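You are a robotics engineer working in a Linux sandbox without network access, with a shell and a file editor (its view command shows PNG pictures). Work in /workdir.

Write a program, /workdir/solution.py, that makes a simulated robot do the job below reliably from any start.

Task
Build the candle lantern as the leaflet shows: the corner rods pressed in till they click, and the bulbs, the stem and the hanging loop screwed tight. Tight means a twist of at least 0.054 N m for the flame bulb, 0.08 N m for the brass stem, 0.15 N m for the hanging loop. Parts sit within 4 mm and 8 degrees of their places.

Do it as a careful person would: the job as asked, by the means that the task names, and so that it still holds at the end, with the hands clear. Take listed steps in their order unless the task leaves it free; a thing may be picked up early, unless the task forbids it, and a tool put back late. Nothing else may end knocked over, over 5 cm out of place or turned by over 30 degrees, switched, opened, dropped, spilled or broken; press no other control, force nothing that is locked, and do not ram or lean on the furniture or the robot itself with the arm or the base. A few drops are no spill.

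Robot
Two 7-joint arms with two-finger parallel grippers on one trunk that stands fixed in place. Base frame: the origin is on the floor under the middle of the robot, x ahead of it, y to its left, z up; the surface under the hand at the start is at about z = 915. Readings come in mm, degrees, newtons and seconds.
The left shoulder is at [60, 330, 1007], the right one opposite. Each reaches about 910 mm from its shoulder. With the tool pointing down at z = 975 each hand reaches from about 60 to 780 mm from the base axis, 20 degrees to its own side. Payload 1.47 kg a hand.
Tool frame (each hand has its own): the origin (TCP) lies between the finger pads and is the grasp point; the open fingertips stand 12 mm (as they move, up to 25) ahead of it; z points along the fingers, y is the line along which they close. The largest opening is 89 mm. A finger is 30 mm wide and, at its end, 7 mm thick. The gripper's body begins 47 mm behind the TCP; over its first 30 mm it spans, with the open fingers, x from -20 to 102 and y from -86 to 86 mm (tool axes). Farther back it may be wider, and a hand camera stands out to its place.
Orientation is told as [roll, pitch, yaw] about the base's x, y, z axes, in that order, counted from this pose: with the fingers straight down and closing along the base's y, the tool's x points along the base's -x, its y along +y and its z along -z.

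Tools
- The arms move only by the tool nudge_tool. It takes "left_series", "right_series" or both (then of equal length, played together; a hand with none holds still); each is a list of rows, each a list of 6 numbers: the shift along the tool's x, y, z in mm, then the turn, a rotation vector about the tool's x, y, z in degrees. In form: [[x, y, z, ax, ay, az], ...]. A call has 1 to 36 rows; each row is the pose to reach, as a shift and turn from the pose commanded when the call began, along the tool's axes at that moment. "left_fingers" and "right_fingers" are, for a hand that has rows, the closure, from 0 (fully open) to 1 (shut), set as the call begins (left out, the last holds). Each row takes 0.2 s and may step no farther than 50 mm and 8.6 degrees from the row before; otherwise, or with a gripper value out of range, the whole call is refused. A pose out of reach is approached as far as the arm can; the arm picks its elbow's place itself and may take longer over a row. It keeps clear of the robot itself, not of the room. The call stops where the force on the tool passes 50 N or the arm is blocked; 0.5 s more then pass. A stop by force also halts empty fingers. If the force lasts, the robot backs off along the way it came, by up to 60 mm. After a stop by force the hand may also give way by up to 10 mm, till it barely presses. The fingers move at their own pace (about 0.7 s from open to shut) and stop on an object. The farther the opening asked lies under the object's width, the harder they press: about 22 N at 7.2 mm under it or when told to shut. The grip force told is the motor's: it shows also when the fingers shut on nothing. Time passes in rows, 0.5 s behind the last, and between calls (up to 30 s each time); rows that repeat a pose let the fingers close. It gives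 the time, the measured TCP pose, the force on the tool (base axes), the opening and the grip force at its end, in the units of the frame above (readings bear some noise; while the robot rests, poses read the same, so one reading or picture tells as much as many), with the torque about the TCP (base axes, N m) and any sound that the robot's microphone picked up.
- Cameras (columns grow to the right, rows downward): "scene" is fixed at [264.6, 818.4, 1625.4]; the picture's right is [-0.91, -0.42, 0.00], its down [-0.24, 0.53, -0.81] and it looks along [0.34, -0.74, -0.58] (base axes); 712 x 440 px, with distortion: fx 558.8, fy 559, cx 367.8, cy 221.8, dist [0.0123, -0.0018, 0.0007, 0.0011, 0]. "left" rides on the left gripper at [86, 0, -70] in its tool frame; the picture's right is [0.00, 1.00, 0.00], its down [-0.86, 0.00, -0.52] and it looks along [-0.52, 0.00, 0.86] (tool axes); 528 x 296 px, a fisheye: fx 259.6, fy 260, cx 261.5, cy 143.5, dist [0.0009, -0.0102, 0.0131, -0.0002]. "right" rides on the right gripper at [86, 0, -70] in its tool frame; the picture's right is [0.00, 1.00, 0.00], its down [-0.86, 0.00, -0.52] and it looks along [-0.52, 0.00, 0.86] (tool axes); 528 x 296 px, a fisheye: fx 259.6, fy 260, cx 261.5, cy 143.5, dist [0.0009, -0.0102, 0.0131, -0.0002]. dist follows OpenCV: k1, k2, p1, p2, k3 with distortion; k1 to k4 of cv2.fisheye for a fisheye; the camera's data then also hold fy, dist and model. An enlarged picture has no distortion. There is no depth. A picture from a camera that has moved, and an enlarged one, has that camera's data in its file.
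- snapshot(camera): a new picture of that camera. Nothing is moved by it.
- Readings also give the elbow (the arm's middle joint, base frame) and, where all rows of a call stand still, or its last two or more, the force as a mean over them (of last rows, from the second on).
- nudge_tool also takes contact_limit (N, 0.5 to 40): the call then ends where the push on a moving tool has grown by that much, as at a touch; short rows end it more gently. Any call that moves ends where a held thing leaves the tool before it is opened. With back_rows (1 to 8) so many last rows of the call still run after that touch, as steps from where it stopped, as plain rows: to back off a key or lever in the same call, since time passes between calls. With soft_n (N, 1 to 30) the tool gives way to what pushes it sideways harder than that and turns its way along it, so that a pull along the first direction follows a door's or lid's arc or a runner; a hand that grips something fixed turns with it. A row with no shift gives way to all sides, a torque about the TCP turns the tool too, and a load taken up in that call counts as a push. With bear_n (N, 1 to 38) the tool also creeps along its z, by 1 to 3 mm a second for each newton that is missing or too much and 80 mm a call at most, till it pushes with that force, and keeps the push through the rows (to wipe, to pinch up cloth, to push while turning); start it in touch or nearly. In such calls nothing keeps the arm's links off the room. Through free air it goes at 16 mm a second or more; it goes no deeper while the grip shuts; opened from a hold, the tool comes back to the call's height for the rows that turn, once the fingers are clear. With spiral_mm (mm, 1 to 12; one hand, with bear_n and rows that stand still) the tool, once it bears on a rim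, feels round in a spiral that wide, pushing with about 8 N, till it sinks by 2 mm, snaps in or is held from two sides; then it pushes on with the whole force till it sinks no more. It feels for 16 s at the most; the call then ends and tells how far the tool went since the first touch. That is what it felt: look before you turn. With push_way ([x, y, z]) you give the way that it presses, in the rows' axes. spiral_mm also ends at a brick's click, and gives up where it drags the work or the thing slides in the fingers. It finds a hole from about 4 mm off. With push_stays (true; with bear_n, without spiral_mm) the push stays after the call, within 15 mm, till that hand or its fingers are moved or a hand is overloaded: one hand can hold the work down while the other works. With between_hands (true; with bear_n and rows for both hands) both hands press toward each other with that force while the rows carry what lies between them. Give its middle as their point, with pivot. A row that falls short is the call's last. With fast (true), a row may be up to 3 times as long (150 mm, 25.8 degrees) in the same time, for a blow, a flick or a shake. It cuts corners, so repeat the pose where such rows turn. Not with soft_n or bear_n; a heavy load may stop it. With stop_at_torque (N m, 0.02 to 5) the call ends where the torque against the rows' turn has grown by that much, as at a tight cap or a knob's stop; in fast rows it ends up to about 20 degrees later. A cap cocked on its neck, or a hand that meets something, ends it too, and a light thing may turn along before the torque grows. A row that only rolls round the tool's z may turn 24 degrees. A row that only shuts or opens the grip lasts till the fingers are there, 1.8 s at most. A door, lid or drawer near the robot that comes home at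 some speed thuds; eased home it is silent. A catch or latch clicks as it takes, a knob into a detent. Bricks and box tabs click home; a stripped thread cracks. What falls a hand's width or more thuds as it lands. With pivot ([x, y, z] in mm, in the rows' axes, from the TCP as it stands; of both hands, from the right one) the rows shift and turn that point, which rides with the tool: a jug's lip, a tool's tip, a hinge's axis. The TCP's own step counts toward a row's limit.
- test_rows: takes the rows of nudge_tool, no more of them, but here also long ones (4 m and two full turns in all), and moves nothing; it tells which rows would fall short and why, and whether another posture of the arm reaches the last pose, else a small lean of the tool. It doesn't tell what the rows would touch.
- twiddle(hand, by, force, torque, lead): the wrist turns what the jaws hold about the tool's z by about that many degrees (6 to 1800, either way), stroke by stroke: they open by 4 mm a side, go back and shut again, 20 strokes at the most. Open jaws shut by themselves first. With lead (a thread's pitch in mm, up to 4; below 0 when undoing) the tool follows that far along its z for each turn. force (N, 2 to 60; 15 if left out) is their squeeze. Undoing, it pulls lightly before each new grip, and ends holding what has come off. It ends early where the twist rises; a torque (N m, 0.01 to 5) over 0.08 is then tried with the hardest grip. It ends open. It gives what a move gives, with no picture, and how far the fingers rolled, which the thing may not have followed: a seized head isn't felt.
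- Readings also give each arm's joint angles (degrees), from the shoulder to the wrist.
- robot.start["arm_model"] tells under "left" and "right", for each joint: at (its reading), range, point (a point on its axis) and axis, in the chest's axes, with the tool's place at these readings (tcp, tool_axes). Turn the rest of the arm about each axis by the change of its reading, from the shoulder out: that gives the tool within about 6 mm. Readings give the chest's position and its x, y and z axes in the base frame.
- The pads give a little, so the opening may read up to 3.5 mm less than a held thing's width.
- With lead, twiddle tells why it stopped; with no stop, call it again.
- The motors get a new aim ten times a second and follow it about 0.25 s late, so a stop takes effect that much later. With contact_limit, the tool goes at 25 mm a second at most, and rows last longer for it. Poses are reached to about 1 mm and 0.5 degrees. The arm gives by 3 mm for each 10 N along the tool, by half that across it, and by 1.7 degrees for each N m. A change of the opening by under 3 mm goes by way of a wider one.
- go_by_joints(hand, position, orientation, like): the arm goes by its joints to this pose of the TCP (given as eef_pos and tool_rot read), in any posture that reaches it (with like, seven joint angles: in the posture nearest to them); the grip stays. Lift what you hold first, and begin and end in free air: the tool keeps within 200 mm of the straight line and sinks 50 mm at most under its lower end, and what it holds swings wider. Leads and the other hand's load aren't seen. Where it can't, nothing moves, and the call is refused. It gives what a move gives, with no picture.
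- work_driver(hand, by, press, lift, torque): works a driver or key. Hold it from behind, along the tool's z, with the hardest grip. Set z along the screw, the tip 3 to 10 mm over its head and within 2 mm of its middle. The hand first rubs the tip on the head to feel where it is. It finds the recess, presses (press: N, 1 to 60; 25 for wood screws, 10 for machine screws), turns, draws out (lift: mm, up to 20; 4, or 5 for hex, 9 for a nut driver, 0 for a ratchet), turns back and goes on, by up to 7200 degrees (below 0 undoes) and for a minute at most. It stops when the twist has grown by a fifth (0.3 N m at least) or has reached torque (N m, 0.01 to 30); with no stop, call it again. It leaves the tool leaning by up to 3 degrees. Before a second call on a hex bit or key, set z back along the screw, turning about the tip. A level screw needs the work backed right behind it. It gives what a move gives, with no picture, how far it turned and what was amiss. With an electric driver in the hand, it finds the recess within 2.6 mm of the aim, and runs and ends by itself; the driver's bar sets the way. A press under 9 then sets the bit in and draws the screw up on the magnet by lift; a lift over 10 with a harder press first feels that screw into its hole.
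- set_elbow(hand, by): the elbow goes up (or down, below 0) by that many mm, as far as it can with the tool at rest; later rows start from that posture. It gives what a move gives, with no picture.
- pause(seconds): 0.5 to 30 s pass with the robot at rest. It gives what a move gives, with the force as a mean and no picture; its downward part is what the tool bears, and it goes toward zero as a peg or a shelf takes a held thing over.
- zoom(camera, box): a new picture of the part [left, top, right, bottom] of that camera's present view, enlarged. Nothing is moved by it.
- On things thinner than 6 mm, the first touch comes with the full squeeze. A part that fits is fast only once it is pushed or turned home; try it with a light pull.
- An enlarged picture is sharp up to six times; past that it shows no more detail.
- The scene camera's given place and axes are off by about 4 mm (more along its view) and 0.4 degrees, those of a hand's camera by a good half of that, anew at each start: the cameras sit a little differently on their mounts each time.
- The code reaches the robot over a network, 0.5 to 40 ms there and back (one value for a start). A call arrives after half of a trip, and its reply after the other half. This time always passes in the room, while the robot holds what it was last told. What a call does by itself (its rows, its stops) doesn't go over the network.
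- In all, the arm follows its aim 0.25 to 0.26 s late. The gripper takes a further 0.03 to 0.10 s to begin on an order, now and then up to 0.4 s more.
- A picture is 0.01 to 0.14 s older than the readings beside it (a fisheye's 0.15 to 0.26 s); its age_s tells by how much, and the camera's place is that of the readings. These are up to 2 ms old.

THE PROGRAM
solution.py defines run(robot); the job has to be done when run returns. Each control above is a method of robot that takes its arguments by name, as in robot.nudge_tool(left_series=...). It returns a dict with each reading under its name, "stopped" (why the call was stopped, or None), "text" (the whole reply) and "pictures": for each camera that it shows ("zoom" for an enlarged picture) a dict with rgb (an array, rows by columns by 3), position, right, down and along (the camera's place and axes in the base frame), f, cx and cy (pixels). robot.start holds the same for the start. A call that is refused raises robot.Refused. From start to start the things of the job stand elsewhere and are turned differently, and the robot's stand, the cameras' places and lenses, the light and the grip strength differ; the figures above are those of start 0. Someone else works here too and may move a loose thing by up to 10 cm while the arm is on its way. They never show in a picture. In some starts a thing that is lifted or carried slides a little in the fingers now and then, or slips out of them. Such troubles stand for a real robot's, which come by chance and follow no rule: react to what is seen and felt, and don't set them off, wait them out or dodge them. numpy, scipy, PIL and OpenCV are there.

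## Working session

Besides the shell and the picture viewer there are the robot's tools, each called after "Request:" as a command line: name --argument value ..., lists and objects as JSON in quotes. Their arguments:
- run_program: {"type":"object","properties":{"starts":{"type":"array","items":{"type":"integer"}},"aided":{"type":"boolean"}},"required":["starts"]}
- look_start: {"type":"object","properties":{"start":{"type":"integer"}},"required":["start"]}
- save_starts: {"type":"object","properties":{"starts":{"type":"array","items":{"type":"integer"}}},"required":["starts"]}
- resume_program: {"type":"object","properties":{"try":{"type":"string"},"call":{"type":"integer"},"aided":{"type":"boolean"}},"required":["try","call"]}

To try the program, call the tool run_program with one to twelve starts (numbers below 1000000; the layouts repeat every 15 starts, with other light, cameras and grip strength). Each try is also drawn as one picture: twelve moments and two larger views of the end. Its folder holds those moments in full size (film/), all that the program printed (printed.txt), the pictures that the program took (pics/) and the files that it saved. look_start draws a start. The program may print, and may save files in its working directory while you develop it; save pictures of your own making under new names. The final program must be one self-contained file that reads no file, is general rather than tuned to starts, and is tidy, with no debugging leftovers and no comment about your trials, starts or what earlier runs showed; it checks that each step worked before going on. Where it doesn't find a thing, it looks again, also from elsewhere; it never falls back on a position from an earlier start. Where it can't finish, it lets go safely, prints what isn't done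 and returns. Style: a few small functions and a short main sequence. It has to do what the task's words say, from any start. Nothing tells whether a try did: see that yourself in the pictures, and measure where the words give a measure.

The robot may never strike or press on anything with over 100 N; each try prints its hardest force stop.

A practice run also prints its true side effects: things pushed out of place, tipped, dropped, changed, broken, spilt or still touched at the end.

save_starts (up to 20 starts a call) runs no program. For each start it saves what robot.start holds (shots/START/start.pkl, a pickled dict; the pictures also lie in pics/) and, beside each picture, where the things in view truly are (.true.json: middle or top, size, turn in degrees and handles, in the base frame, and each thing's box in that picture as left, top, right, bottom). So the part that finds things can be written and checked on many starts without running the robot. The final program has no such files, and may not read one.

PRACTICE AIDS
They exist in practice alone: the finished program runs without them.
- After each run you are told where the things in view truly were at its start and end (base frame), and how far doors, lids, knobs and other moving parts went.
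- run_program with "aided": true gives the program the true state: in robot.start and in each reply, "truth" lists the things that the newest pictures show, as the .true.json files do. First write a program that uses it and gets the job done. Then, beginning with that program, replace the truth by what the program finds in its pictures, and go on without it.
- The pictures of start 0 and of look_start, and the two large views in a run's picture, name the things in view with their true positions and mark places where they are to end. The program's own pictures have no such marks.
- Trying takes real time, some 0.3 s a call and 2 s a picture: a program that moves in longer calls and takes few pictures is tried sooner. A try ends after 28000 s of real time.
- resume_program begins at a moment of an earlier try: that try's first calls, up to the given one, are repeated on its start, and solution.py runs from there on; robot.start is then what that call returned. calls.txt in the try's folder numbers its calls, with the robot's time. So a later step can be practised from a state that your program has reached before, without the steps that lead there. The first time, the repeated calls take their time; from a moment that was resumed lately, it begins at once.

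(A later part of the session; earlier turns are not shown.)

```bash
cd /workdir && ls && wc -l src/*.py && cat src/a_head.py src/b_shapes.py src/c_vision.py
```

```text
__pycache__
build.py
cA.npy
cB.npy
calA.npy
calB.npy
dbg.py
dev.py
exp
fin.py
fin2.py
fin3.py
js.py
loads.py
loads2.py
m2.py
m3.py
meas.py
mock.py
mont.py
pics
runs
shots
solution.py
src
src_020
src_old
start0
sv.py
t.py
truth.py
tune.py
v
x1.py
xb.py
xl.py
   63 src/a_head.py
  159 src/b_shapes.py
  226 src/c_vision.py
  185 src/d_room.py
  166 src/e_hand.py
  163 src/f_find.py
  259 src/h_pick.py
  300 src/i_steps.py
 1521 total
"""Builds the candle lantern of the leaflet with two arms. Lengths are in mm, angles in degrees, poses 4 x 4 matrices."""
import functools
import itertools
import re
from dataclasses import dataclass

import cv2
import numpy as np
from scipy import ndimage
from scipy.spatial.transform import Rotation

inv, norm = np.linalg.inv, np.linalg.norm
UP = np.array([0.0, 0.0, 1.0])
TABLE = 915.0


# ---------------------------------------------------------------- poses

def frame(origin=(0, 0, 0), turn=(0, 0, 0)):
    """The pose with this origin and this rotation vector."""
    pose = np.eye(4)
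    pose[:3, :3] = Rotation.from_rotvec(turn, degrees=True).as_matrix()
    pose[:3, 3] = origin
    return pose


def shift(x=0.0, y=0.0, z=0.0):
    return frame((x, y, z))


def spin(x=0.0, y=0.0, z=0.0):
    return frame(turn=(x, y, z))


def twist(pose):
    """The six numbers of a pose: its origin and its rotation vector."""
    return np.r_[pose[:3, 3], Rotation.from_matrix(pose[:3, :3]).as_rotvec(degrees=True)]


def carry(pose, points):
    return np.asarray(points, float) @ pose[:3, :3].T + pose[:3, 3]


def unit(vectors):
    return vectors / np.maximum(norm(vectors, axis=-1, keepdims=True), 1e-9)


def bearing(vector):
    return np.degrees(np.arctan2(vector[1], vector[0]))


def wrap(angle, period=360.0):
    return (angle + period / 2) % period - period / 2


def lean(pose):
    """The angle between a pose's z and the vertical."""
    return np.degrees(np.arccos(np.clip(pose[2, 2], -1, 1)))


def moved(pose, step, pivot):
    """The pose after a shift and a turn (six numbers, base axes) about a point."""
    return frame(pivot + step[:3], step[3:]) @ shift(*-pivot) @ pose


# ---------------------------------------------------------------- shapes

PALE, GREY, YELLOW, TAN = range(4)


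class Solid:
    """A closed (radius, height) profile swept round z: as a circle, or as a rectangle with these half sides."""
    GRAIN = 4

    def __init__(self, profile, colour, place=np.eye(4), sides=None):
        self.profile, self.colour, self.place, self.sides = np.array(profile, float), colour, place, sides
        angles = np.radians(np.arange(0, 360, 10))
        ring = np.array([(1, 1), (-1, 1), (-1, -1), (1, -1)]) * sides if sides else np.c_[np.cos(angles), np.sin(angles)]
        radius, height = self.profile.T
        corner = np.dstack([radius[:, None, None] * ring, np.repeat(height[:, None], len(ring), 1)])
        corner = carry(place, corner)
        above, beside = np.roll(corner, -1, 0), np.roll(corner, -1, 1)
        across = np.c_[np.roll(ring, -1, 0) - ring, np.zeros(len(ring))] @ place[:3, :3].T
        normal = unit(np.cross(across, above - corner))
        real = np.maximum(radius, np.roll(radius, -1)) > 0
        self.edges = np.concatenate([np.stack([corner, beside, normal, np.roll(normal, 1, 0)], 2)[radius > 0],
                                     np.stack([corner, above, normal, np.roll(normal, 1, 1)], 2)[real]]).reshape(-1, 4, 3)
        self.faces = np.stack([corner, beside, above, np.roll(above, -1, 1), normal], 2)[real].reshape(-1, 5, 3)
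        self.floor = height.min()
        section = np.zeros((int(np.ptp(height) * self.GRAIN) + 5, int(radius.max() * self.GRAIN) + 3), np.uint8)
        cv2.fillPoly(section, [np.rint((self.profile - (0, self.floor)) * self.GRAIN + (0, 2)).astype(np.int32)], 1)
        self.section = cv2.erode(section, np.ones((5, 5), np.uint8)) > 0

    def at(self, pose):
        return Solid(self.profile, self.colour, pose @ self.place, self.sides)

    def holds(self, points):
        x, y, z = np.moveaxis(carry(inv(self.place), points), -1, 0)
        radius = np.maximum(abs(x) / self.sides[0], abs(y) / self.sides[1]) if self.sides else np.sqrt(x * x + y * y)
        rows, columns = self.section.shape
        return self.section[np.clip((z - self.floor) * self.GRAIN + 2.5, 0, rows - 1).astype(int),
                            np.minimum(radius * self.GRAIN + 0.5, columns - 1).astype(int)]


class Shape:
    """A thing made of solids. It looks the same after a turn of `period` about its z (0: after any turn)."""

    def __init__(self, name, solids, period=0):
        self.name, self.solids, self.period = name, solids, period
        self.edges = np.concatenate([solid.edges for solid in solids])
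        self.sharp = (self.edges[:, 2] * self.edges[:, 3]).sum(1) < 0.75
        self.low, self.high = self.edges[:, 0].min(0), self.edges[:, 0].max(0)
        self.middle, self.radius = (self.low + self.high) / 2, norm(self.high - self.low) / 2
        faces = np.concatenate([solid.faces for solid in solids])
        area = norm(np.cross(faces[:, 3] - faces[:, 0], faces[:, 2] - faces[:, 1]), axis=1) / 2
        count = int(np.clip(area.sum() / 25, 150, 1500))
        pick = np.searchsorted(np.cumsum(area), (np.arange(count) + 0.5) * area.sum() / count)
        u, v = (np.arange(count)[:, None] * (0.7549, 0.5698) % 1).T[..., None]
        a, b, c, d, self.normals = faces[pick].transpose(1, 0, 2)
        self.skin = (a * (1 - u) + b * u) * (1 - v) + (c * (1 - u) + d * u) * v
        self.cloud = np.concatenate([self.skin, self.edges[::3, 0]])
        self.colours = np.concatenate([[solid.colour] * len(solid.faces) for solid in solids])[pick]

    def hides(self, points, eye):
        """Which points (own frame) this shape hides from the eye."""
        rays = unit(eye - points)
        with np.errstate(divide="ignore", invalid="ignore"):
            walls = np.array([(self.low - points) / rays, (self.high - points) / rays])
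        near, far = np.maximum(np.nanmax(walls.min(0), 1), 0.8), np.nanmin(walls.max(0), 1)
        hidden, meets = np.zeros(len(points), bool), far > near
        if meets.any():
            steps = np.linspace(0, 1, int(np.clip((far - near)[meets].max() / 1.5, 4, 48)))
            depth = near[meets, None] + (far - near)[meets, None] * steps
            samples = points[meets, None] + rays[meets, None] * depth[..., None]
            hidden[meets] = np.any([solid.holds(samples).any(1) for solid in self.solids], 0)
        return hidden

    def outline(self, pose, eye, count):
        """Points on the edges that the eye sees, with the edges' directions (base frame)."""
        eye = carry(inv(pose), eye)
        start, end, left, right = self.edges.transpose(1, 0, 2)
        sight = unit(eye - start)
        front = np.array([(left * sight).sum(1) > 0, (right * sight).sum(1) > 0])
        shown = (front[0] != front[1]) | (self.sharp & front.any(0))
        start, along = start[shown], (end - start)[shown]
        lengths = norm(np.cross(along, sight[shown]), axis=1) + 1e-6
        marks = (np.arange(count) + 0.5) * lengths.sum() / count
        pick = np.searchsorted(np.cumsum(lengths), marks)
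        points = start[pick] + along[pick] * (1 - (np.cumsum(lengths)[pick] - marks) / lengths[pick])[:, None]
        seen = ~self.hides(points, eye)
        return carry(pose, points[seen]), unit(along[pick][seen]) @ pose[:3, :3].T

    def face(self, eye, count):
        """Points on the surface that the eye sees, with their colour classes (own frame)."""
        pick = np.flatnonzero((self.normals * unit(eye - self.skin)).sum(1) > 0.4)
        pick = pick[::max(1, len(pick) // count)]
        pick = pick[~self.hides(self.skin[pick], eye)]
        return self.skin[pick], self.colours[pick]


def tube(outer, bottom, top, inner=0.0):
    return [(inner, bottom), (outer, bottom), (outer, top), (inner, top)]


def turned(*outline):
    return [(0, outline[0][1]), *outline, (0, outline[-1][1])]


def block(low, high, colour=GREY, place=np.eye(4)):
    middle, half = np.add(low, high) / 2, np.subtract(high, low) / 2
    size = half[:2].min()
    return Solid(tube(size, low[2], high[2]), colour, place @ shift(*middle[:2]), tuple(half[:2] / size))


def wire(start, end, radius, colour):
    along = np.subtract(end, start, dtype=float)
    turn = unit(np.cross(UP, along)) * np.degrees(np.arccos(unit(along)[2]))
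    return Solid(tube(radius, 0, norm(along)), colour, frame(start, turn))


def fourfold(*solids):
    return [solid.at(spin(z=90 * k)) for k in range(4) for solid in solids]


SQUARE = (1, 1)
CORNERS = [spin(z=90 * k) @ shift(66, 66) for k in range(4)]
SOCKETS = [spin(z=90 * k) @ shift(46) for k in range(4)]
ROD_HOLES = [shift(0, 100 - 50 * k, 7.5) for k in range(5)]
ARCH = [(9, 9, 50), (28, 28, 46), (46, 46, 36), (57, 57, 23), (59, 59, 12)]

BASE = Shape("base", [
    Solid(tube(75.9, 2, 9.3), GREY, sides=SQUARE), Solid(tube(69.5, 8, 15.8, 62.6), GREY, sides=SQUARE),
    Solid(turned((6, 8), (6, 51.4), (4, 56)), GREY, sides=SQUARE), Solid(turned((3.9, 55), (3.9, 69.5), (2.7, 71)), GREY),
    *fourfold(Solid(tube(9.45, 8, 31, 5.3), GREY, CORNERS[0]))], 90)
SPACER = Shape("spacer", [Solid(tube(14.95, 0, 22, 9.1), YELLOW)])
CROSS = Shape("cross", [
    Solid(tube(12.8, 0, 28.1, 6.4), YELLOW, sides=SQUARE),
    *fourfold(Solid(tube(14.65, 13.1, 15.1), YELLOW, SOCKETS[0]), Solid(tube(7.75, 15, 60.2, 5.75), GREY, SOCKETS[0]),
              wire((12, 0, 11.8), (34, 0, 5.5), 2.7, YELLOW))], 90)
SLEEVE = Shape("sleeve", [Solid(tube(10.95, 0, 44, 8.5), PALE)])
BULB = Shape("bulb", [
    Solid(turned((2.5, 0), (5, 1.7), (5, 11.5)), GREY),
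    Solid(turned((7.5, 10.6), (10.35, 15.5), (11.6, 21), (11.75, 27), (11.2, 34), (9.1, 42), (5.3, 51), (1.5, 58.1)), PALE)])
ROD = Shape("rod", [
    Solid(turned((3, 0), (4.45, 1.9), (4.45, 17)), GREY), Solid(tube(5.9, 16, 151), GREY),
    Solid(turned((3.95, 150), (3.95, 157), (1.1, 163)), YELLOW)])
STEM = Shape("stem", [
    Solid(turned((6.4, 0), (6.9, 0.6), (6.9, 142.1), (3.5, 144.6)), YELLOW), Solid(turned((2.9, 143), (2.9, 182.4), (2, 184)), GREY)])
TOP = Shape("top frame", [
    Solid(tube(70, 1.7, 10.7, 62.2), GREY, sides=SQUARE), Solid(tube(13.95, 40.5, 60.2, 3.6), GREY),
    *fourfold(Solid(tube(9.45, 0, 14, 4.45), GREY, CORNERS[0]), *[wire(a, b, 3, GREY) for a, b in zip(ARCH, ARCH[1:])])], 90)
ROSETTE = Shape("rosette", [Solid(tube(17.4, 0, 8, 3.6), YELLOW)])
LOOP = Shape("loop", [
    Solid(turned((10.9, 0), (10.9, 12.3), (5, 16)), GREY),
    Solid([(13.85 + 3.1 * np.cos(a), 3.1 * np.sin(a)) for a in np.radians(np.arange(0, 360, 30))], GREY, frame((0, 0, 31.1), (90, 0, 0)))], 180)
ROD_RACK = Shape("rod rack", [block((-32, -130, 0), (32, 130, 38), TAN)], 180)
FULL_RACK = Shape("full rod rack", [*ROD_RACK.solids, *[solid.at(hole) for part, hole in zip([ROD] * 4 + [STEM], ROD_HOLES)
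                                                        for solid in part.solids]], 360)
BULB_RACK = Shape("bulb rack", [block((-27, -98, 0), (27, 98, 19), TAN), *[Solid(tube(6.3, 19, 19.5), GREY, shift(0, 75 - 50 * k)) for k in range(4)]], 180)
LEAFLET = Shape("leaflet", [block((0, -210, 0), (4, 210, 300), PALE, shift(z=3) @ spin(y=28))], 360)

FENCE = Shape("far end of the table, with the kitchen things", [block((280, 0, 0), (900, 60, 230))])


# ---------------------------------------------------------------- seeing

def softstep(value, width):
    return np.clip(0.5 + value / width, 0, 1)


class Picture:
    """An enlarged picture, taken from a pose. `blockers` are the (shape, pose) pairs that stand in its view."""

    def __init__(self, data, pose, blockers=()):
        self.pose, self.blockers = pose, list(blockers)
        self.focal, self.centre = data["f"], np.array([data["cx"], data["cy"]]) - 0.3
        self.image = cv2.GaussianBlur(np.asarray(data["rgb"], np.float32), (0, 0), 0.9)
        self.cache = {}

    @property
    def eye(self):
        return self.pose[:3, 3]

    def project(self, points):
        local = (points - self.eye) @ self.pose[:3, :3]
        return local[..., :2] / np.maximum(local[..., 2:], 1.0) * self.focal + self.centre

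    def grain(self, point):
        """Millimetres per pixel at a point."""
        return max((point - self.eye) @ self.pose[:3, 2], 1.0) / self.focal

    def frames(self, pixels, margin=3):
        return ((pixels > margin) & (pixels < np.array(self.image.shape[1::-1]) - 1 - margin)).all(-1)

    def shows(self, points, others=()):
        shown = self.frames(self.project(points))
        for shape, pose in [*self.blockers, *others]:
            if shown.any():
                shown[shown] = ~shape.hides(carry(inv(pose), points[shown]), carry(inv(pose), self.eye))
        return shown

    def normals(self, points, directions):
        along = unit(self.project(points + 0.1 * directions) - self.project(points))
        return np.c_[-along[:, 1], along[:, 0]]

    def edge_maps(self, scale):
        """For eight directions, how clearly an edge runs near each pixel of the picture shrunk by `scale`."""
        if scale not in self.cache:
            small = cv2.resize(self.image, None, fx=1 / scale, fy=1 / scale, interpolation=cv2.INTER_AREA)
            dx, dy = cv2.Scharr(small, -1, 1, 0) / 32, cv2.Scharr(small, -1, 0, 1) / 32
            slope = np.array([norm(dx * np.cos(a) + dy * np.sin(a), axis=2) for a in np.radians(np.arange(8) * 22.5)])
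            slope = np.maximum(slope - np.roll(slope, 4, 0) - 1.5, 0)
            self.cache[scale] = (slope / (slope + 5)).astype(np.float32)
        return self.cache[scale]

    def colour_maps(self):
        """How pale, grey, yellow and tan each pixel is beside the table's pinkish wood."""
        if "colours" not in self.cache:
            red, green, blue = np.log(cv2.GaussianBlur(self.image, (0, 0), 1) + 10).transpose(2, 0, 1)
            pink, gold = red - green, green - blue
            wood = (gold < 0.3) & (green > np.percentile(green, 35))
            wood &= pink >= np.percentile(pink[wood], 40)
            gold -= np.median(gold[wood])
            yellow, tan = softstep(gold - 0.2, 0.1), softstep(gold - 0.08, 0.08)
            tint, light = np.median(pink[wood]), green - np.median(green[wood])
            plain = softstep(tint - min(0.055, 0.4 * tint) - pink, 0.04)
            self.cache["colours"] = np.array([plain * softstep(light + 0.45, 0.2) * (1 - yellow),
                                              np.maximum(plain * softstep(0.1 - light, 0.1), softstep(-0.35 - light, 0.2)) * (1 - yellow), yellow, tan])
        return self.cache["colours"]

    def nearest_edges(self, pixels, normals, span):
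        """The distance along each normal to the clearest edge within `span` pixels, and its strength."""
        steps = np.arange(-span - 2, span + 3.0)
        grid = (pixels[:, None] + normals[:, None] * steps[:, None]).astype(np.float32)
        side = np.c_[normals[:, 1], -normals[:, 0]][:, None].astype(np.float32)
        strip = sum(cv2.remap(self.image, grid + k * side, None, cv2.INTER_CUBIC, borderMode=cv2.BORDER_REPLICATE) for k in (-1.5, 0, 1.5)) / 3
        slope = norm(strip[:, 2:] - strip[:, :-2], axis=2) / 2
        before, here, after = slope[:, :-2], slope[:, 1:-1], slope[:, 2:]
        peaks = np.where((here >= before) & (here > after), here, 0)
        best = np.arange(len(pixels)), np.argmax(peaks / (peaks + 10) * np.exp(-(steps[2:-2] / (span + 1)) ** 2), 1)
        bend = np.minimum(before[best] - 2 * here[best] + after[best], -1e-6)
        return steps[2:-2][best[1]] + np.clip((before[best] - after[best]) / (2 * bend), -0.5, 0.5), peaks[best]


def sample(maps, layers, picture, points, offsets, scale=1):
    """The mean of the maps under the points for each offset of the points, and the share of them in the picture."""
    turn = picture.pose[:3, :3].astype(np.float32)
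    x, y, z = np.moveaxis((points - picture.eye).astype(np.float32) @ turn + (offsets.astype(np.float32) @ turn)[:, None], -1, 0)
    zoom = picture.focal / scale / np.maximum(z, 1)
    column, row = ((c * zoom + (middle + 0.5) / scale).astype(int) for c, middle in zip((x, y), picture.centre.astype(np.float32)))
    inside = (column > 0) & (row > 0) & (column < maps.shape[2]) & (row < maps.shape[1])
    values = maps[layers, row * inside, column * inside] * inside
    return values.sum(1) / np.maximum(inside.sum(1), 1), inside.mean(1)


@functools.cache
def sketch(shape, direction):
    """A shape's edge points with their directions and its face points with their colours, as seen from afar."""
    eye = shape.middle + 450 * unit(np.array(direction))
    return shape.outline(np.eye(4), eye, 70 + int(shape.radius)), shape.face(eye, 14 + int(shape.radius / 4))


def edge_score(picture, points, directions, offsets, step):
    """How clearly the picture shows these edges at each offset (NaN where they are out of view)."""
    if len(points) < 9:
        return np.full(len(offsets), np.nan)
    scale = int(np.clip(0.7 * step / picture.grain(points.mean(0)), 1, 8))
    layers = np.rint(bearing(picture.normals(points, directions).T) / 22.5).astype(int) % 8
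    value, share = sample(picture.edge_maps(scale), layers, picture, points, offsets, scale)
    return np.where(share > 0.5, value, np.nan)


def likeness(shape, pose, picture, offsets, step):
    """How well colours and edges show the shape at the pose plus each offset (NaN where it is out of view)."""
    scores = np.full(len(offsets), np.nan)
    live = picture.frames(picture.project(carry(pose, shape.middle) + offsets), -40)
    (points, directions), (face, colours) = sketch(shape, tuple(np.rint(8 * unit(carry(inv(pose), picture.eye) - shape.middle))))
    if live.any() and len(face):
        weight, share = sample(picture.colour_maps(), colours, picture, carry(pose, face), offsets[live])
        scores[live] = np.where(share > 0.6, 0, np.nan)
        likely = (share > 0.6) & (weight > 0.25)
        live[live] = likely
        if live.any():
            edges = edge_score(picture, carry(pose, points), directions @ pose[:3, :3].T, offsets[live], step)
            scores[live] = edges * np.minimum(0.4 + weight[likely], 1)
    return scores


def scan(shape, stances, pictures, area, step=2.5, others=()):
    """Places on the table where the pictures together show the shape in one of the stances: (score, pose), best first."""
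    xs, ys = (np.arange(low, high, step) for low, high in area)
    grid = np.stack([*np.meshgrid(xs, ys, indexing="ij"), np.zeros((len(xs), len(ys)))], -1)
    size = int(130 / step)
    best, which = np.zeros(grid.shape[:2]), np.zeros(grid.shape[:2], int)
    sparse, middle = max(1, int(8 / step)), carry(stances[0], shape.middle)[2]
    probes = grid[::sparse, ::sparse] + (0, 0, TABLE + middle)
    open_to = [np.kron(picture.shows(probes.reshape(-1, 3), others).reshape(probes.shape[:2]), np.ones((sparse, sparse), bool))[:len(xs), :len(ys)]
               for picture in pictures]
    for number, stance in enumerate(stances):
        total, views = np.zeros_like(best), np.zeros_like(best)
        for picture, seen in zip(pictures, open_to):
            scores = np.full_like(best, np.nan)
            for i, j in itertools.product(range(0, len(xs), size), range(0, len(ys), size)):
                cell = grid[i:i + size, j:j + size]
                if not seen[i:i + size, j:j + size].any():
                    continue
                centre = cell.mean((0, 1))
                scores[i:i + size, j:j + size] = likeness(shape, shift(*centre[:2], TABLE) @ stance, picture,
                                                          (cell - centre).reshape(-1, 3), step).reshape(cell.shape[:2])
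            seen = seen & np.isfinite(scores)
            scores = np.nan_to_num(scores)
            total += seen * (0.15 * scores + 0.85 * ndimage.maximum_filter(scores, 2 * int(5 / step) + 1))
            views += seen
        total /= views + 0.2
        which[total > best] = number
        best = np.maximum(best, total)
    peaks = np.argwhere((best == ndimage.maximum_filter(best, int(20 / step) | 1)) & (best > 0.15))
    found = [(best[i, j], shift(xs[i], ys[j], TABLE) @ stances[which[i, j]]) for i, j in peaks]
    return sorted(found, key=lambda item: -item[0])


def snap(shape, poses, picture, axes, reach, step, others=()):
    """Of the poses, shifted along the axes within `reach`, the one that the picture shows best."""
    marks = np.arange(-reach, reach + 0.01, step)
    offsets = np.array(list(itertools.product(marks, repeat=len(axes)))) @ np.asarray(axes, float)
    scores = np.zeros((len(poses), len(offsets)))
    for number, pose in enumerate(poses):
        points, directions = shape.outline(pose, picture.eye, 70 + int(shape.radius))
        shown = picture.shows(points, others)
        scores[number] = np.nan_to_num(edge_score(picture, points[shown], directions[shown], offsets, step))
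    number, best = np.unravel_index(np.argmax(scores - 1e-4 * norm(offsets, axis=1)), scores.shape)
    return shift(*offsets[best]) @ poses[number]


def match(shape, pose, picture, span, others=()):
    """The shape's visible edge points, their normals in the picture, and the misses and strengths of the edges found there."""
    points, directions = shape.outline(pose, picture.eye, 250 + int(5 * shape.radius))
    shown = picture.shows(points, others)
    points, normals = points[shown], picture.normals(points[shown], directions[shown])
    if not len(points):
        return points, normals, np.zeros(0), np.zeros(0)
    pixels = int(np.clip(np.ceil(span / picture.grain(points.mean(0))), 2, 16))
    return points, normals, *picture.nearest_edges(picture.project(points), normals, pixels)


def fit(shape, pose, pictures, freedom, axes=np.eye(3), pivot=None, others=(), spans=(2.5, 1.6, 1.0, 0.7, 0.5)):
    """Lays the shape's edges onto the pictures' edges. `freedom` is how far the pose may be off along and about the axes.
    Gives the pose and the share of the shape's edges that the pictures confirm."""
    pivot = carry(pose, shape.middle) if pivot is None else pivot
    basis = np.kron(np.eye(2), axes) * freedom
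    first, state, share = pose, np.zeros(6), 0.0
    for span in spans:
        rows, misses, weights, grains = [], [], [], []
        for picture in pictures:
            points, normals, miss, strength = match(shape, pose, picture, span, others)
            slope = np.stack([((picture.project(points + 0.1 * e) - picture.project(points)) * normals).sum(1) * 10 for e in np.eye(3)], 1)
            rows.append(np.c_[slope, np.radians(np.cross(points - pivot, slope))] @ basis)
            misses.append(miss)
            weights.append(softstep(strength - 3, 3))
            grains.append(np.full(len(miss), picture.grain(pivot)))
        rows, misses, weights, grains = map(np.concatenate, (rows, misses, weights, grains))
        if len(rows) < 20:
            return first, 0.0
        change, scatter = np.zeros(6), np.maximum(0.3 * span / grains, 0.5)
        for _ in range(6):
            trust = 0.1 * weights / (scatter ** 2 + (misses - rows @ change) ** 2)
            change = np.linalg.solve(rows.T * trust @ rows + np.eye(6), rows.T * trust @ misses - state)
        state += change
        pose = moved(first, basis @ state, pivot)
        share = np.mean(weights * (abs(misses - rows @ change) < np.maximum(0.35 / grains, 1.0)))
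    return pose, share


ON_TABLE, FREE = (10, 10, 0, 0, 0, 10), (10, 10, 10, 3, 3, 10)


def turns(shape, pose, within, step):
    """The pose turned about the vertical through its middle, as far as that shows on the shape."""
    period = shape.period if lean(pose) < 30 else 360
    within = min(within, period / 2)
    return [moved(pose, np.array([0, 0, 0, 0, 0, angle]), carry(pose, shape.middle))
            for angle in (np.arange(-within, within + 0.01, step) if period else [0])]


def pin_down(shape, pose, picture, reach=10.0, others=()):
    """The exact pose of a thing that is about at this pose and at this height."""
    pose = snap(shape, turns(shape, pose, 8 + 200 / shape.radius, 150 / shape.radius), picture, np.eye(3)[:2], reach, 1.0, others)
    return fit(shape, pose, [picture], ON_TABLE, others=others)
```

```bash
cd /workdir && cat src/d_room.py src/e_hand.py
```

```text
# ---------------------------------------------------------------- room for the hands

class Thing:
    """A shape at a pose. One with a host moves with it."""

    def __init__(self, shape, pose, host=None):
        self.shape, self.host, self.failed_grasps = shape, host, []
        self.pose = pose

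    @property
    def pose(self):
        return self.host.pose @ self.seat if self.host else self.seat

    @pose.setter
    def pose(self, pose):
        self.seat = inv(self.host.pose) @ pose if self.host else pose

    def __iter__(self):
        return iter((self.shape, self.pose))

    @property
    def middle(self):
        return carry(self.pose, self.shape.middle)

    @property
    def lying(self):
        return lean(self.pose) > 30

    @property
    def root(self):
        return self.host.root if self.host else self


class Relief:
    """The heights of the things on the table, widened by each of the gaps."""
    CELL, CORNER, SIZE = 2.0, np.array([100.0, -700.0]), (480, 700)
    GAPS = (2, 4, 6, 9, 12, 16, 22, 30)

    def __init__(self, things):
        heights = np.zeros(self.SIZE, np.float32)
        for shape, pose in things:
            points = carry(pose, shape.cloud)
            np.maximum.at(heights, self.cells(points), points[:, 2])
        self.layers = [cv2.dilate(heights, cv2.getStructuringElement(cv2.MORPH_ELLIPSE, (gap + 1 | 1,) * 2)) + gap for gap in self.GAPS]

    def cells(self, points):
        return tuple(np.clip(((points[:, :2] - self.CORNER) / self.CELL).astype(int), 0, np.subtract(self.SIZE, 1)).T)

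    def top(self, point):
        return self.layers[0][self.cells(point[None])][0] - self.GAPS[0]

    def gap(self, points):
        """How far the points keep from all things."""
        cells, clear = self.cells(points), -1
        for gap, layer in zip(self.GAPS, self.layers):
            if (points[:, 2] < layer[cells]).any() or points[:, 2].min() < TABLE + 1:
                break
            clear = gap
        return clear

    def rise(self, points):
        """How far the points have to go up to keep the widest gap, and to pass over any small part that is not known."""
        return max((self.layers[-1][self.cells(points)] - points[:, 2]).max(), TABLE + 78 - points[:, 2].min(), 0)


def fingertip(opening):
    """How far the fingertips stand ahead of the TCP."""
    return np.interp(opening, (0, 13, 31, 53, 89), (24, 25, 24.5, 22, 12))


@functools.cache
def gripper(opening):
    """The shape of the fingers at an opening, in the tool frame."""
    tip, pad = fingertip(opening), opening / 2
    elbow = [np.interp(opening, (0, 13, 31, 53, 89), values) for values in ((51, 58, 66, 74, 86), (-42, -43, -47, -55, -70))]
    finger = [block((-15.5, pad, tip - 41), (15.5, pad + 7, tip)), block((-8, pad, tip - 41), (8, pad + 13.5, tip - 10)),
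              block((-14, pad, tip - 55), (14, pad + 16, tip - 36)), block((-14, elbow[0] - 25, elbow[1] - 25), (14, elbow[0], elbow[1] + 5)),
              *[wire((x, pad + 8, tip - 45), (x, elbow[0] - 8, elbow[1] - 3), 8, GREY) for x in (-7, 7)]]
    return Shape("fingers", [solid.at(spin(z=turn)) for turn in (0, 180) for solid in finger])


class Fingertips:
    """The straight pieces of the open fingertips' outline, as the hand's own camera sees it (tool frame)."""
    ONE = np.array([[(15, 52.63, 3), (15, 52.63, 11)], [(15, 47.5, 12), (15, 51.4, 12)],
                    [(10.6, 44.45, 11.14), (-10.6, 44.45, 11.14)], [(-13.64, 44.45, 8), (-13.64, 44.45, -13)]])
    LINES, middle, radius = np.concatenate([ONE, ONE * (1, -1, 1)]), np.zeros(3), 30

    @classmethod
    def outline(cls, pose, _eye, count):
        start, end = carry(pose, cls.LINES).transpose(1, 0, 2)
        return np.concatenate(np.linspace(start, end, count // 8)), np.tile(unit(end - start), (count // 8, 1))


HAND_BODY = Shape("hand", [
    block((-25, -52, -80), (25, 52, -47)), block((-38, -52, -160), (38, 52, -75)), block((-58, -18, -122), (-30, 18, -80)),
    block((70, -17, -104), (114, 17, -60)), block((30, -17, -135), (80, 17, -85)), Solid(tube(46, -290, -160), GREY)])
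BALL = unit(np.array(list(itertools.product((-1, -0.4, 0.4, 1), (-1, -0.4, 0.4, 1), (-1, -0.4, 0.3)))))


def aimed(point, heading, tilt=0.0):
    """The tool pose at a point, with the camera toward the heading and the fingers tilted that way."""
    return frame(point, (0, 0, heading)) @ spin(x=180) @ spin(y=tilt)


class Arm:
    """Where an arm can go and what room it takes."""
    UPPER, FORE, WRIST, CRANK = 297.6, 351.2, 246.8, 76.0

    def __init__(self, shoulder):
        self.shoulder = np.array(shoulder, float)

    def wrist(self, pose):
        behind = pose[:3, 3] - self.WRIST * pose[:3, 2]
        home = self.shoulder - behind
        return behind + self.CRANK * unit(home - (home @ pose[:3, 2]) * pose[:3, 2])

    def slack(self, pose):
        """How much farther the arm could stretch."""
        return self.UPPER + self.FORE - norm(self.wrist(pose) - self.shoulder)

    def bearings(self, pose):
        """The tool's lean as a rotation vector, and the camera's heading: its azimuth plus the last joint's turn."""
        swing = Rotation.align_vectors(pose[:3, 2], -UP)[0]
        azimuth = bearing(pose[:3, 3] - self.WRIST * pose[:3, 2] - self.shoulder)
        return swing.as_rotvec(degrees=True), azimuth, wrap(bearing(swing.inv().apply(pose[:3, 0])) - azimuth)

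    def links(self, pose):
        """Points on the wrist and the forearm."""
        wrist = self.wrist(pose)
        span, along = min(norm(wrist - self.shoulder), self.UPPER + self.FORE), unit(wrist - self.shoulder)
        part = (span ** 2 + self.UPPER ** 2 - self.FORE ** 2) / (2 * span)
        elbow = self.shoulder + part * along + np.sqrt(max(self.UPPER ** 2 - part ** 2, 0)) * unit(UP - along[2] * along)
        centres = np.linspace(wrist, elbow, 9)
        return (centres[:, None] + 48 * BALL).reshape(-1, 3)

    def bulk(self, pose, opening):
        """Points on the fingers, the hand and the arm."""
        return np.concatenate([carry(pose, gripper(round(opening)).skin[::2]), carry(pose, HAND_BODY.skin), self.links(pose)])

    def leaned(self, pose, slack=12.0, pivot=None):
        """The pose, with the fingers leaned outward (about the TCP or a pivot) as far as the arm needs to reach it."""
        pivot = pose[:3, 3] if pivot is None else pivot
        axis = unit(np.cross(pivot - self.shoulder, UP))
        for angle in range(0, 70, 2):
            result = moved(pose, np.r_[0, 0, 0, angle * axis], pivot)
            if self.slack(result) >= slack:
                break
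        return result

    def between(self, start, end):
        """Poses along the straight way between two, turning the way that the last joint allows."""
        leans, azimuths, windings = zip(self.bearings(start), self.bearings(end))
        headings = np.add(azimuths, windings)
        turn = abs(headings[1] - headings[0]) + norm(leans[1] - leans[0])
        count = int(max(norm(end[:3, 3] - start[:3, 3]) / 20, turn / 4)) + 2
        return [frame(point, swing) @ aimed((0, 0, 0), heading) for point, swing, heading
                in zip(np.linspace(start[:3, 3], end[:3, 3], count), np.linspace(*leans, count), np.linspace(*headings, count))]

    def route(self, start, end, relief, bulk):
        """A way from one pose to another: up, across clear of all things, and down. `bulk` gives the points that move."""
        poses = self.between(start, end)
        heights = np.array([pose[2, 3] for pose in poses])
        for number, pose in enumerate(poses):
            while (rise := relief.rise(bulk(self.leaned(shift(z=heights[number] - pose[2, 3]) @ pose)))) > 1 and heights[number] < TABLE + 520:
                heights[number] += min(rise + 1, 25)
        heights = ndimage.maximum_filter1d(heights, 3)
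        heights = np.minimum(np.maximum.accumulate(heights), np.maximum.accumulate(heights[::-1])[::-1])
        way = [shift(z=height - pose[2, 3]) @ pose for height, pose in zip(heights, poses)]
        up, down = (np.linspace(a, b, int(abs(a[2, 3] - b[2, 3]) / 20) + 2)[1:-1] for a, b in ((start, way[0]), (way[-1], end)))
        return [self.leaned(pose, min(12.0, self.slack(start), self.slack(end))) for pose in (*up, *way, *down)] + [end]


def paced(start, poses, stride=45.0, turn=8.0):
    """Evenly spaced poses along a way, near enough to each other for the rows of a call."""
    poses = [start, *poses]
    steps = [twist(inv(a) @ b) for a, b in zip(poses, poses[1:])]
    marks = np.cumsum([0] + [max(norm(step[:3]) / stride, norm(step[3:]) / turn) + 1e-9 for step in steps])
    result = []
    for mark in np.linspace(0, marks[-1], int(marks[-1]) + 2)[1:]:
        number = min(np.searchsorted(marks, mark) - 1, len(steps) - 1)
        part = steps[number] * (mark - marks[number]) / (marks[number + 1] - marks[number])
        result.append(poses[number] @ frame(part[:3], part[3:]))
    return result


# ---------------------------------------------------------------- hands

class Trouble(Exception):
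    """A step did not work. `missing` is a thing that has to be looked for."""

    def __init__(self, text, missing=None):
        super().__init__(text)
        self.missing = missing


CAMERA = frame((86, 0, -70)) @ spin(y=-31.15) @ spin(z=90)
LENS_SIZE = np.array([528, 296])


class Hand(Arm):
    """An arm with its gripper and its camera. `load` is the thing it holds, with its pose in the tool frame, and `origin`
    that thing where it was taken. `aim` is where the tool has been told to be, which it reaches with some scatter."""

    def __init__(self, bench, side):
        super().__init__(np.add(bench.reading["arm_model"][side]["point"][0], bench.reading["chest position"]))
        self.bench, self.side, self.camera = bench, side, CAMERA
        self.aim, self.load, self.origin = self.pose, None, None
        given = bench.reading["pictures"][side]
        self.lens, self.lens_centre = given["f"], np.array([given["cx"], given["cy"]])

    def read(self, name):
        return np.array(self.bench.reading[f"{self.side}_{name}"], float)

    @property
    def pose(self):
        pose = frame(self.read("eef_pos"))
        pose[:3, :3] = Rotation.from_euler("xyz", self.read("tool_rot"), degrees=True).as_matrix() * (-1, 1, -1)
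        return pose

    @property
    def opening(self):
        return float(self.read("opening"))

    def act(self, name, **arguments):
        """Uses one of the robot's own controls on this hand."""
        reply = self.bench.call(name, hand=self.side, **arguments)
        self.aim = self.pose
        return reply

    def follow(self, poses, opening=None, **options):
        """Plays the poses as rows; tells why the hand stopped, if it did."""
        if opening is not None:
            options[f"{self.side}_fingers"] = float(np.interp(opening, (0, 12.7, 31.2, 52.7, 89), (1, 0.85, 0.65, 0.4, 0)))
        for part in np.array_split(np.array(poses), (len(poses) + 35) // 36):
            rows = [twist(inv(self.aim) @ pose).tolist() for pose in part]
            reply = self.bench.call("nudge_tool", **{f"{self.side}_series": rows}, **options)
            miss, yielding = twist(inv(part[-1]) @ self.pose), "bear_n" in options
            stop = reply["stopped"] or ("it fell short" if norm(miss) > 8 and not yielding else None)
            self.aim = self.pose if stop or yielding else part[-1] @ frame(0.4 * miss[:3], 0.6 * miss[3:])
            if stop:
                break
        return stop

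    def slide(self, goal, stride=45.0, **options):
        return self.follow(paced(self.aim, [goal], stride), **options)

    def settle(self, goal, tries=3):
        for _ in range(tries):
            if norm((self.pose - goal)[:3, 3] * (1, 1, 0.4)) < 0.8 and norm(twist(inv(goal) @ self.pose)[3:]) < 0.6:
                break
            self.slide(goal, 20)

    def descend(self, goal, force=5.0, stride=5.0):
        """Moves gently toward a pose till it meets something; gives how far above the pose it ends."""
        self.slide(goal, stride, contact_limit=force)
        return self.pose[2, 3] - goal[2, 3]

    def press(self, force, rows, **options):
        """Pushes straight down with a force."""
        self.follow([self.aim] * rows, bear_n=force, push_way=(-self.aim[2, :3]).tolist(), **options)

    def lift(self, height, stride=20.0):
        self.slide(self.leaned(shift(z=height) @ self.aim, 4), stride)

    def grip(self, opening):
        self.follow([self.aim] * 2, opening)

    def travel(self, goal, opening=None):
        """Goes to a pose over all that stands on the table."""
        def bulk(pose):
            held = [carry(pose @ self.load.pose, self.load.shape.cloud)] if self.load else []
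            return np.concatenate([self.bulk(pose, max(self.opening, opening or 0)), *held])

        self.bench.clear_for(self)
        stop = self.follow(paced(self.aim, self.route(self.aim, goal, Relief(self.bench.things), bulk)) + [goal], opening)
        if abs(self.read("joint angles")[2]) > 20:
            self.act("set_elbow", by=200)
        if stop:
            raise Trouble(f"the {self.side} hand was stopped on its way: {stop}")

    def park(self):
        """Goes up and aside, out of the other hand's way."""
        side = np.sign(self.shoulder[1])
        goal = aimed(self.shoulder + (230, 150 * side, 250), 30 * side)
        if norm(goal[:3, 3] - self.pose[:3, 3]) > 20:
            self.bench.at_work = self
            self.travel(goal)

    def look(self, point, radius):
        """An enlarged picture of a ball round a point."""
        x, y, z = carry(inv(self.pose @ CAMERA), point)
        middle = self.lens_centre + self.lens * np.arctan2(np.hypot(x, y), z) * unit(np.array([x, y]))
        middle, half = np.clip(middle, 25, LENS_SIZE - 25), self.lens * np.arctan(radius / norm([x, y, z]))
        box = np.clip([middle - half, middle + half], 0, LENS_SIZE).astype(int)
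        data = self.bench.call("zoom", camera=self.side, box=box.ravel().tolist())["pictures"]["zoom"]
        return Picture(data, self.pose @ self.camera, [(gripper(round(self.opening)), self.pose)])

    def view(self, point, radius, winding, tilt, distance, aside=0.0):
        """Brings the camera of the empty hand to a distance from a point, or as near as there is room, and takes a picture."""
        point, relief = np.array(point, float), Relief(self.bench.things)
        heading = bearing(point - self.shoulder) + winding
        for distance in range(distance, distance + 300, 20):
            camera = carry(aimed((0, 0, 0), heading, tilt) @ CAMERA, (aside, 0, distance))
            goal = self.leaned(aimed(point - camera, heading, tilt), pivot=point)
            if not relief.rise(self.bulk(goal, 89)):
                break
        self.travel(goal, 89)
        return self.look(point, radius)


class Bench:
    """The robot and what is known of the table: fixtures, loose parts and the lantern as far as it is built."""

    def __init__(self, robot):
        self.robot, self.reading, self.clicks = robot, dict(robot.start), 0
        self.fixtures, self.loose, self.lantern = [], [], []
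        self.hands, self.at_work = [Hand(self, "left"), Hand(self, "right")], None

    @property
    def things(self):
        return self.fixtures + self.loose + self.lantern

    def besides(self, *things):
        return [thing for thing in self.things if thing not in things]

    def stock(self, shape):
        return [thing for thing in self.loose if thing.shape is shape]

    def built(self, shape):
        return [thing for thing in self.lantern if thing.shape is shape]

    def nearest(self, point):
        return min(self.hands, key=lambda hand: norm(hand.shoulder - point))

    def call(self, name, **arguments):
        try:
            reply = getattr(self.robot, name)(**arguments)
        except self.robot.Refused as refusal:
            raise Trouble(f"the robot refused {name}: {refusal}") from refusal
        self.reading.update(reply)
        self.clicks += bool(re.search("heard:.*(snap|click)", reply["text"]))
        trace(self, name, arguments, reply)  #DBG
        return reply

    def clear_for(self, hand):
        """Makes the room over the table free for one hand."""
        if self.at_work is not hand:
            self.hands[hand is self.hands[0]].park()
            self.at_work = hand
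```

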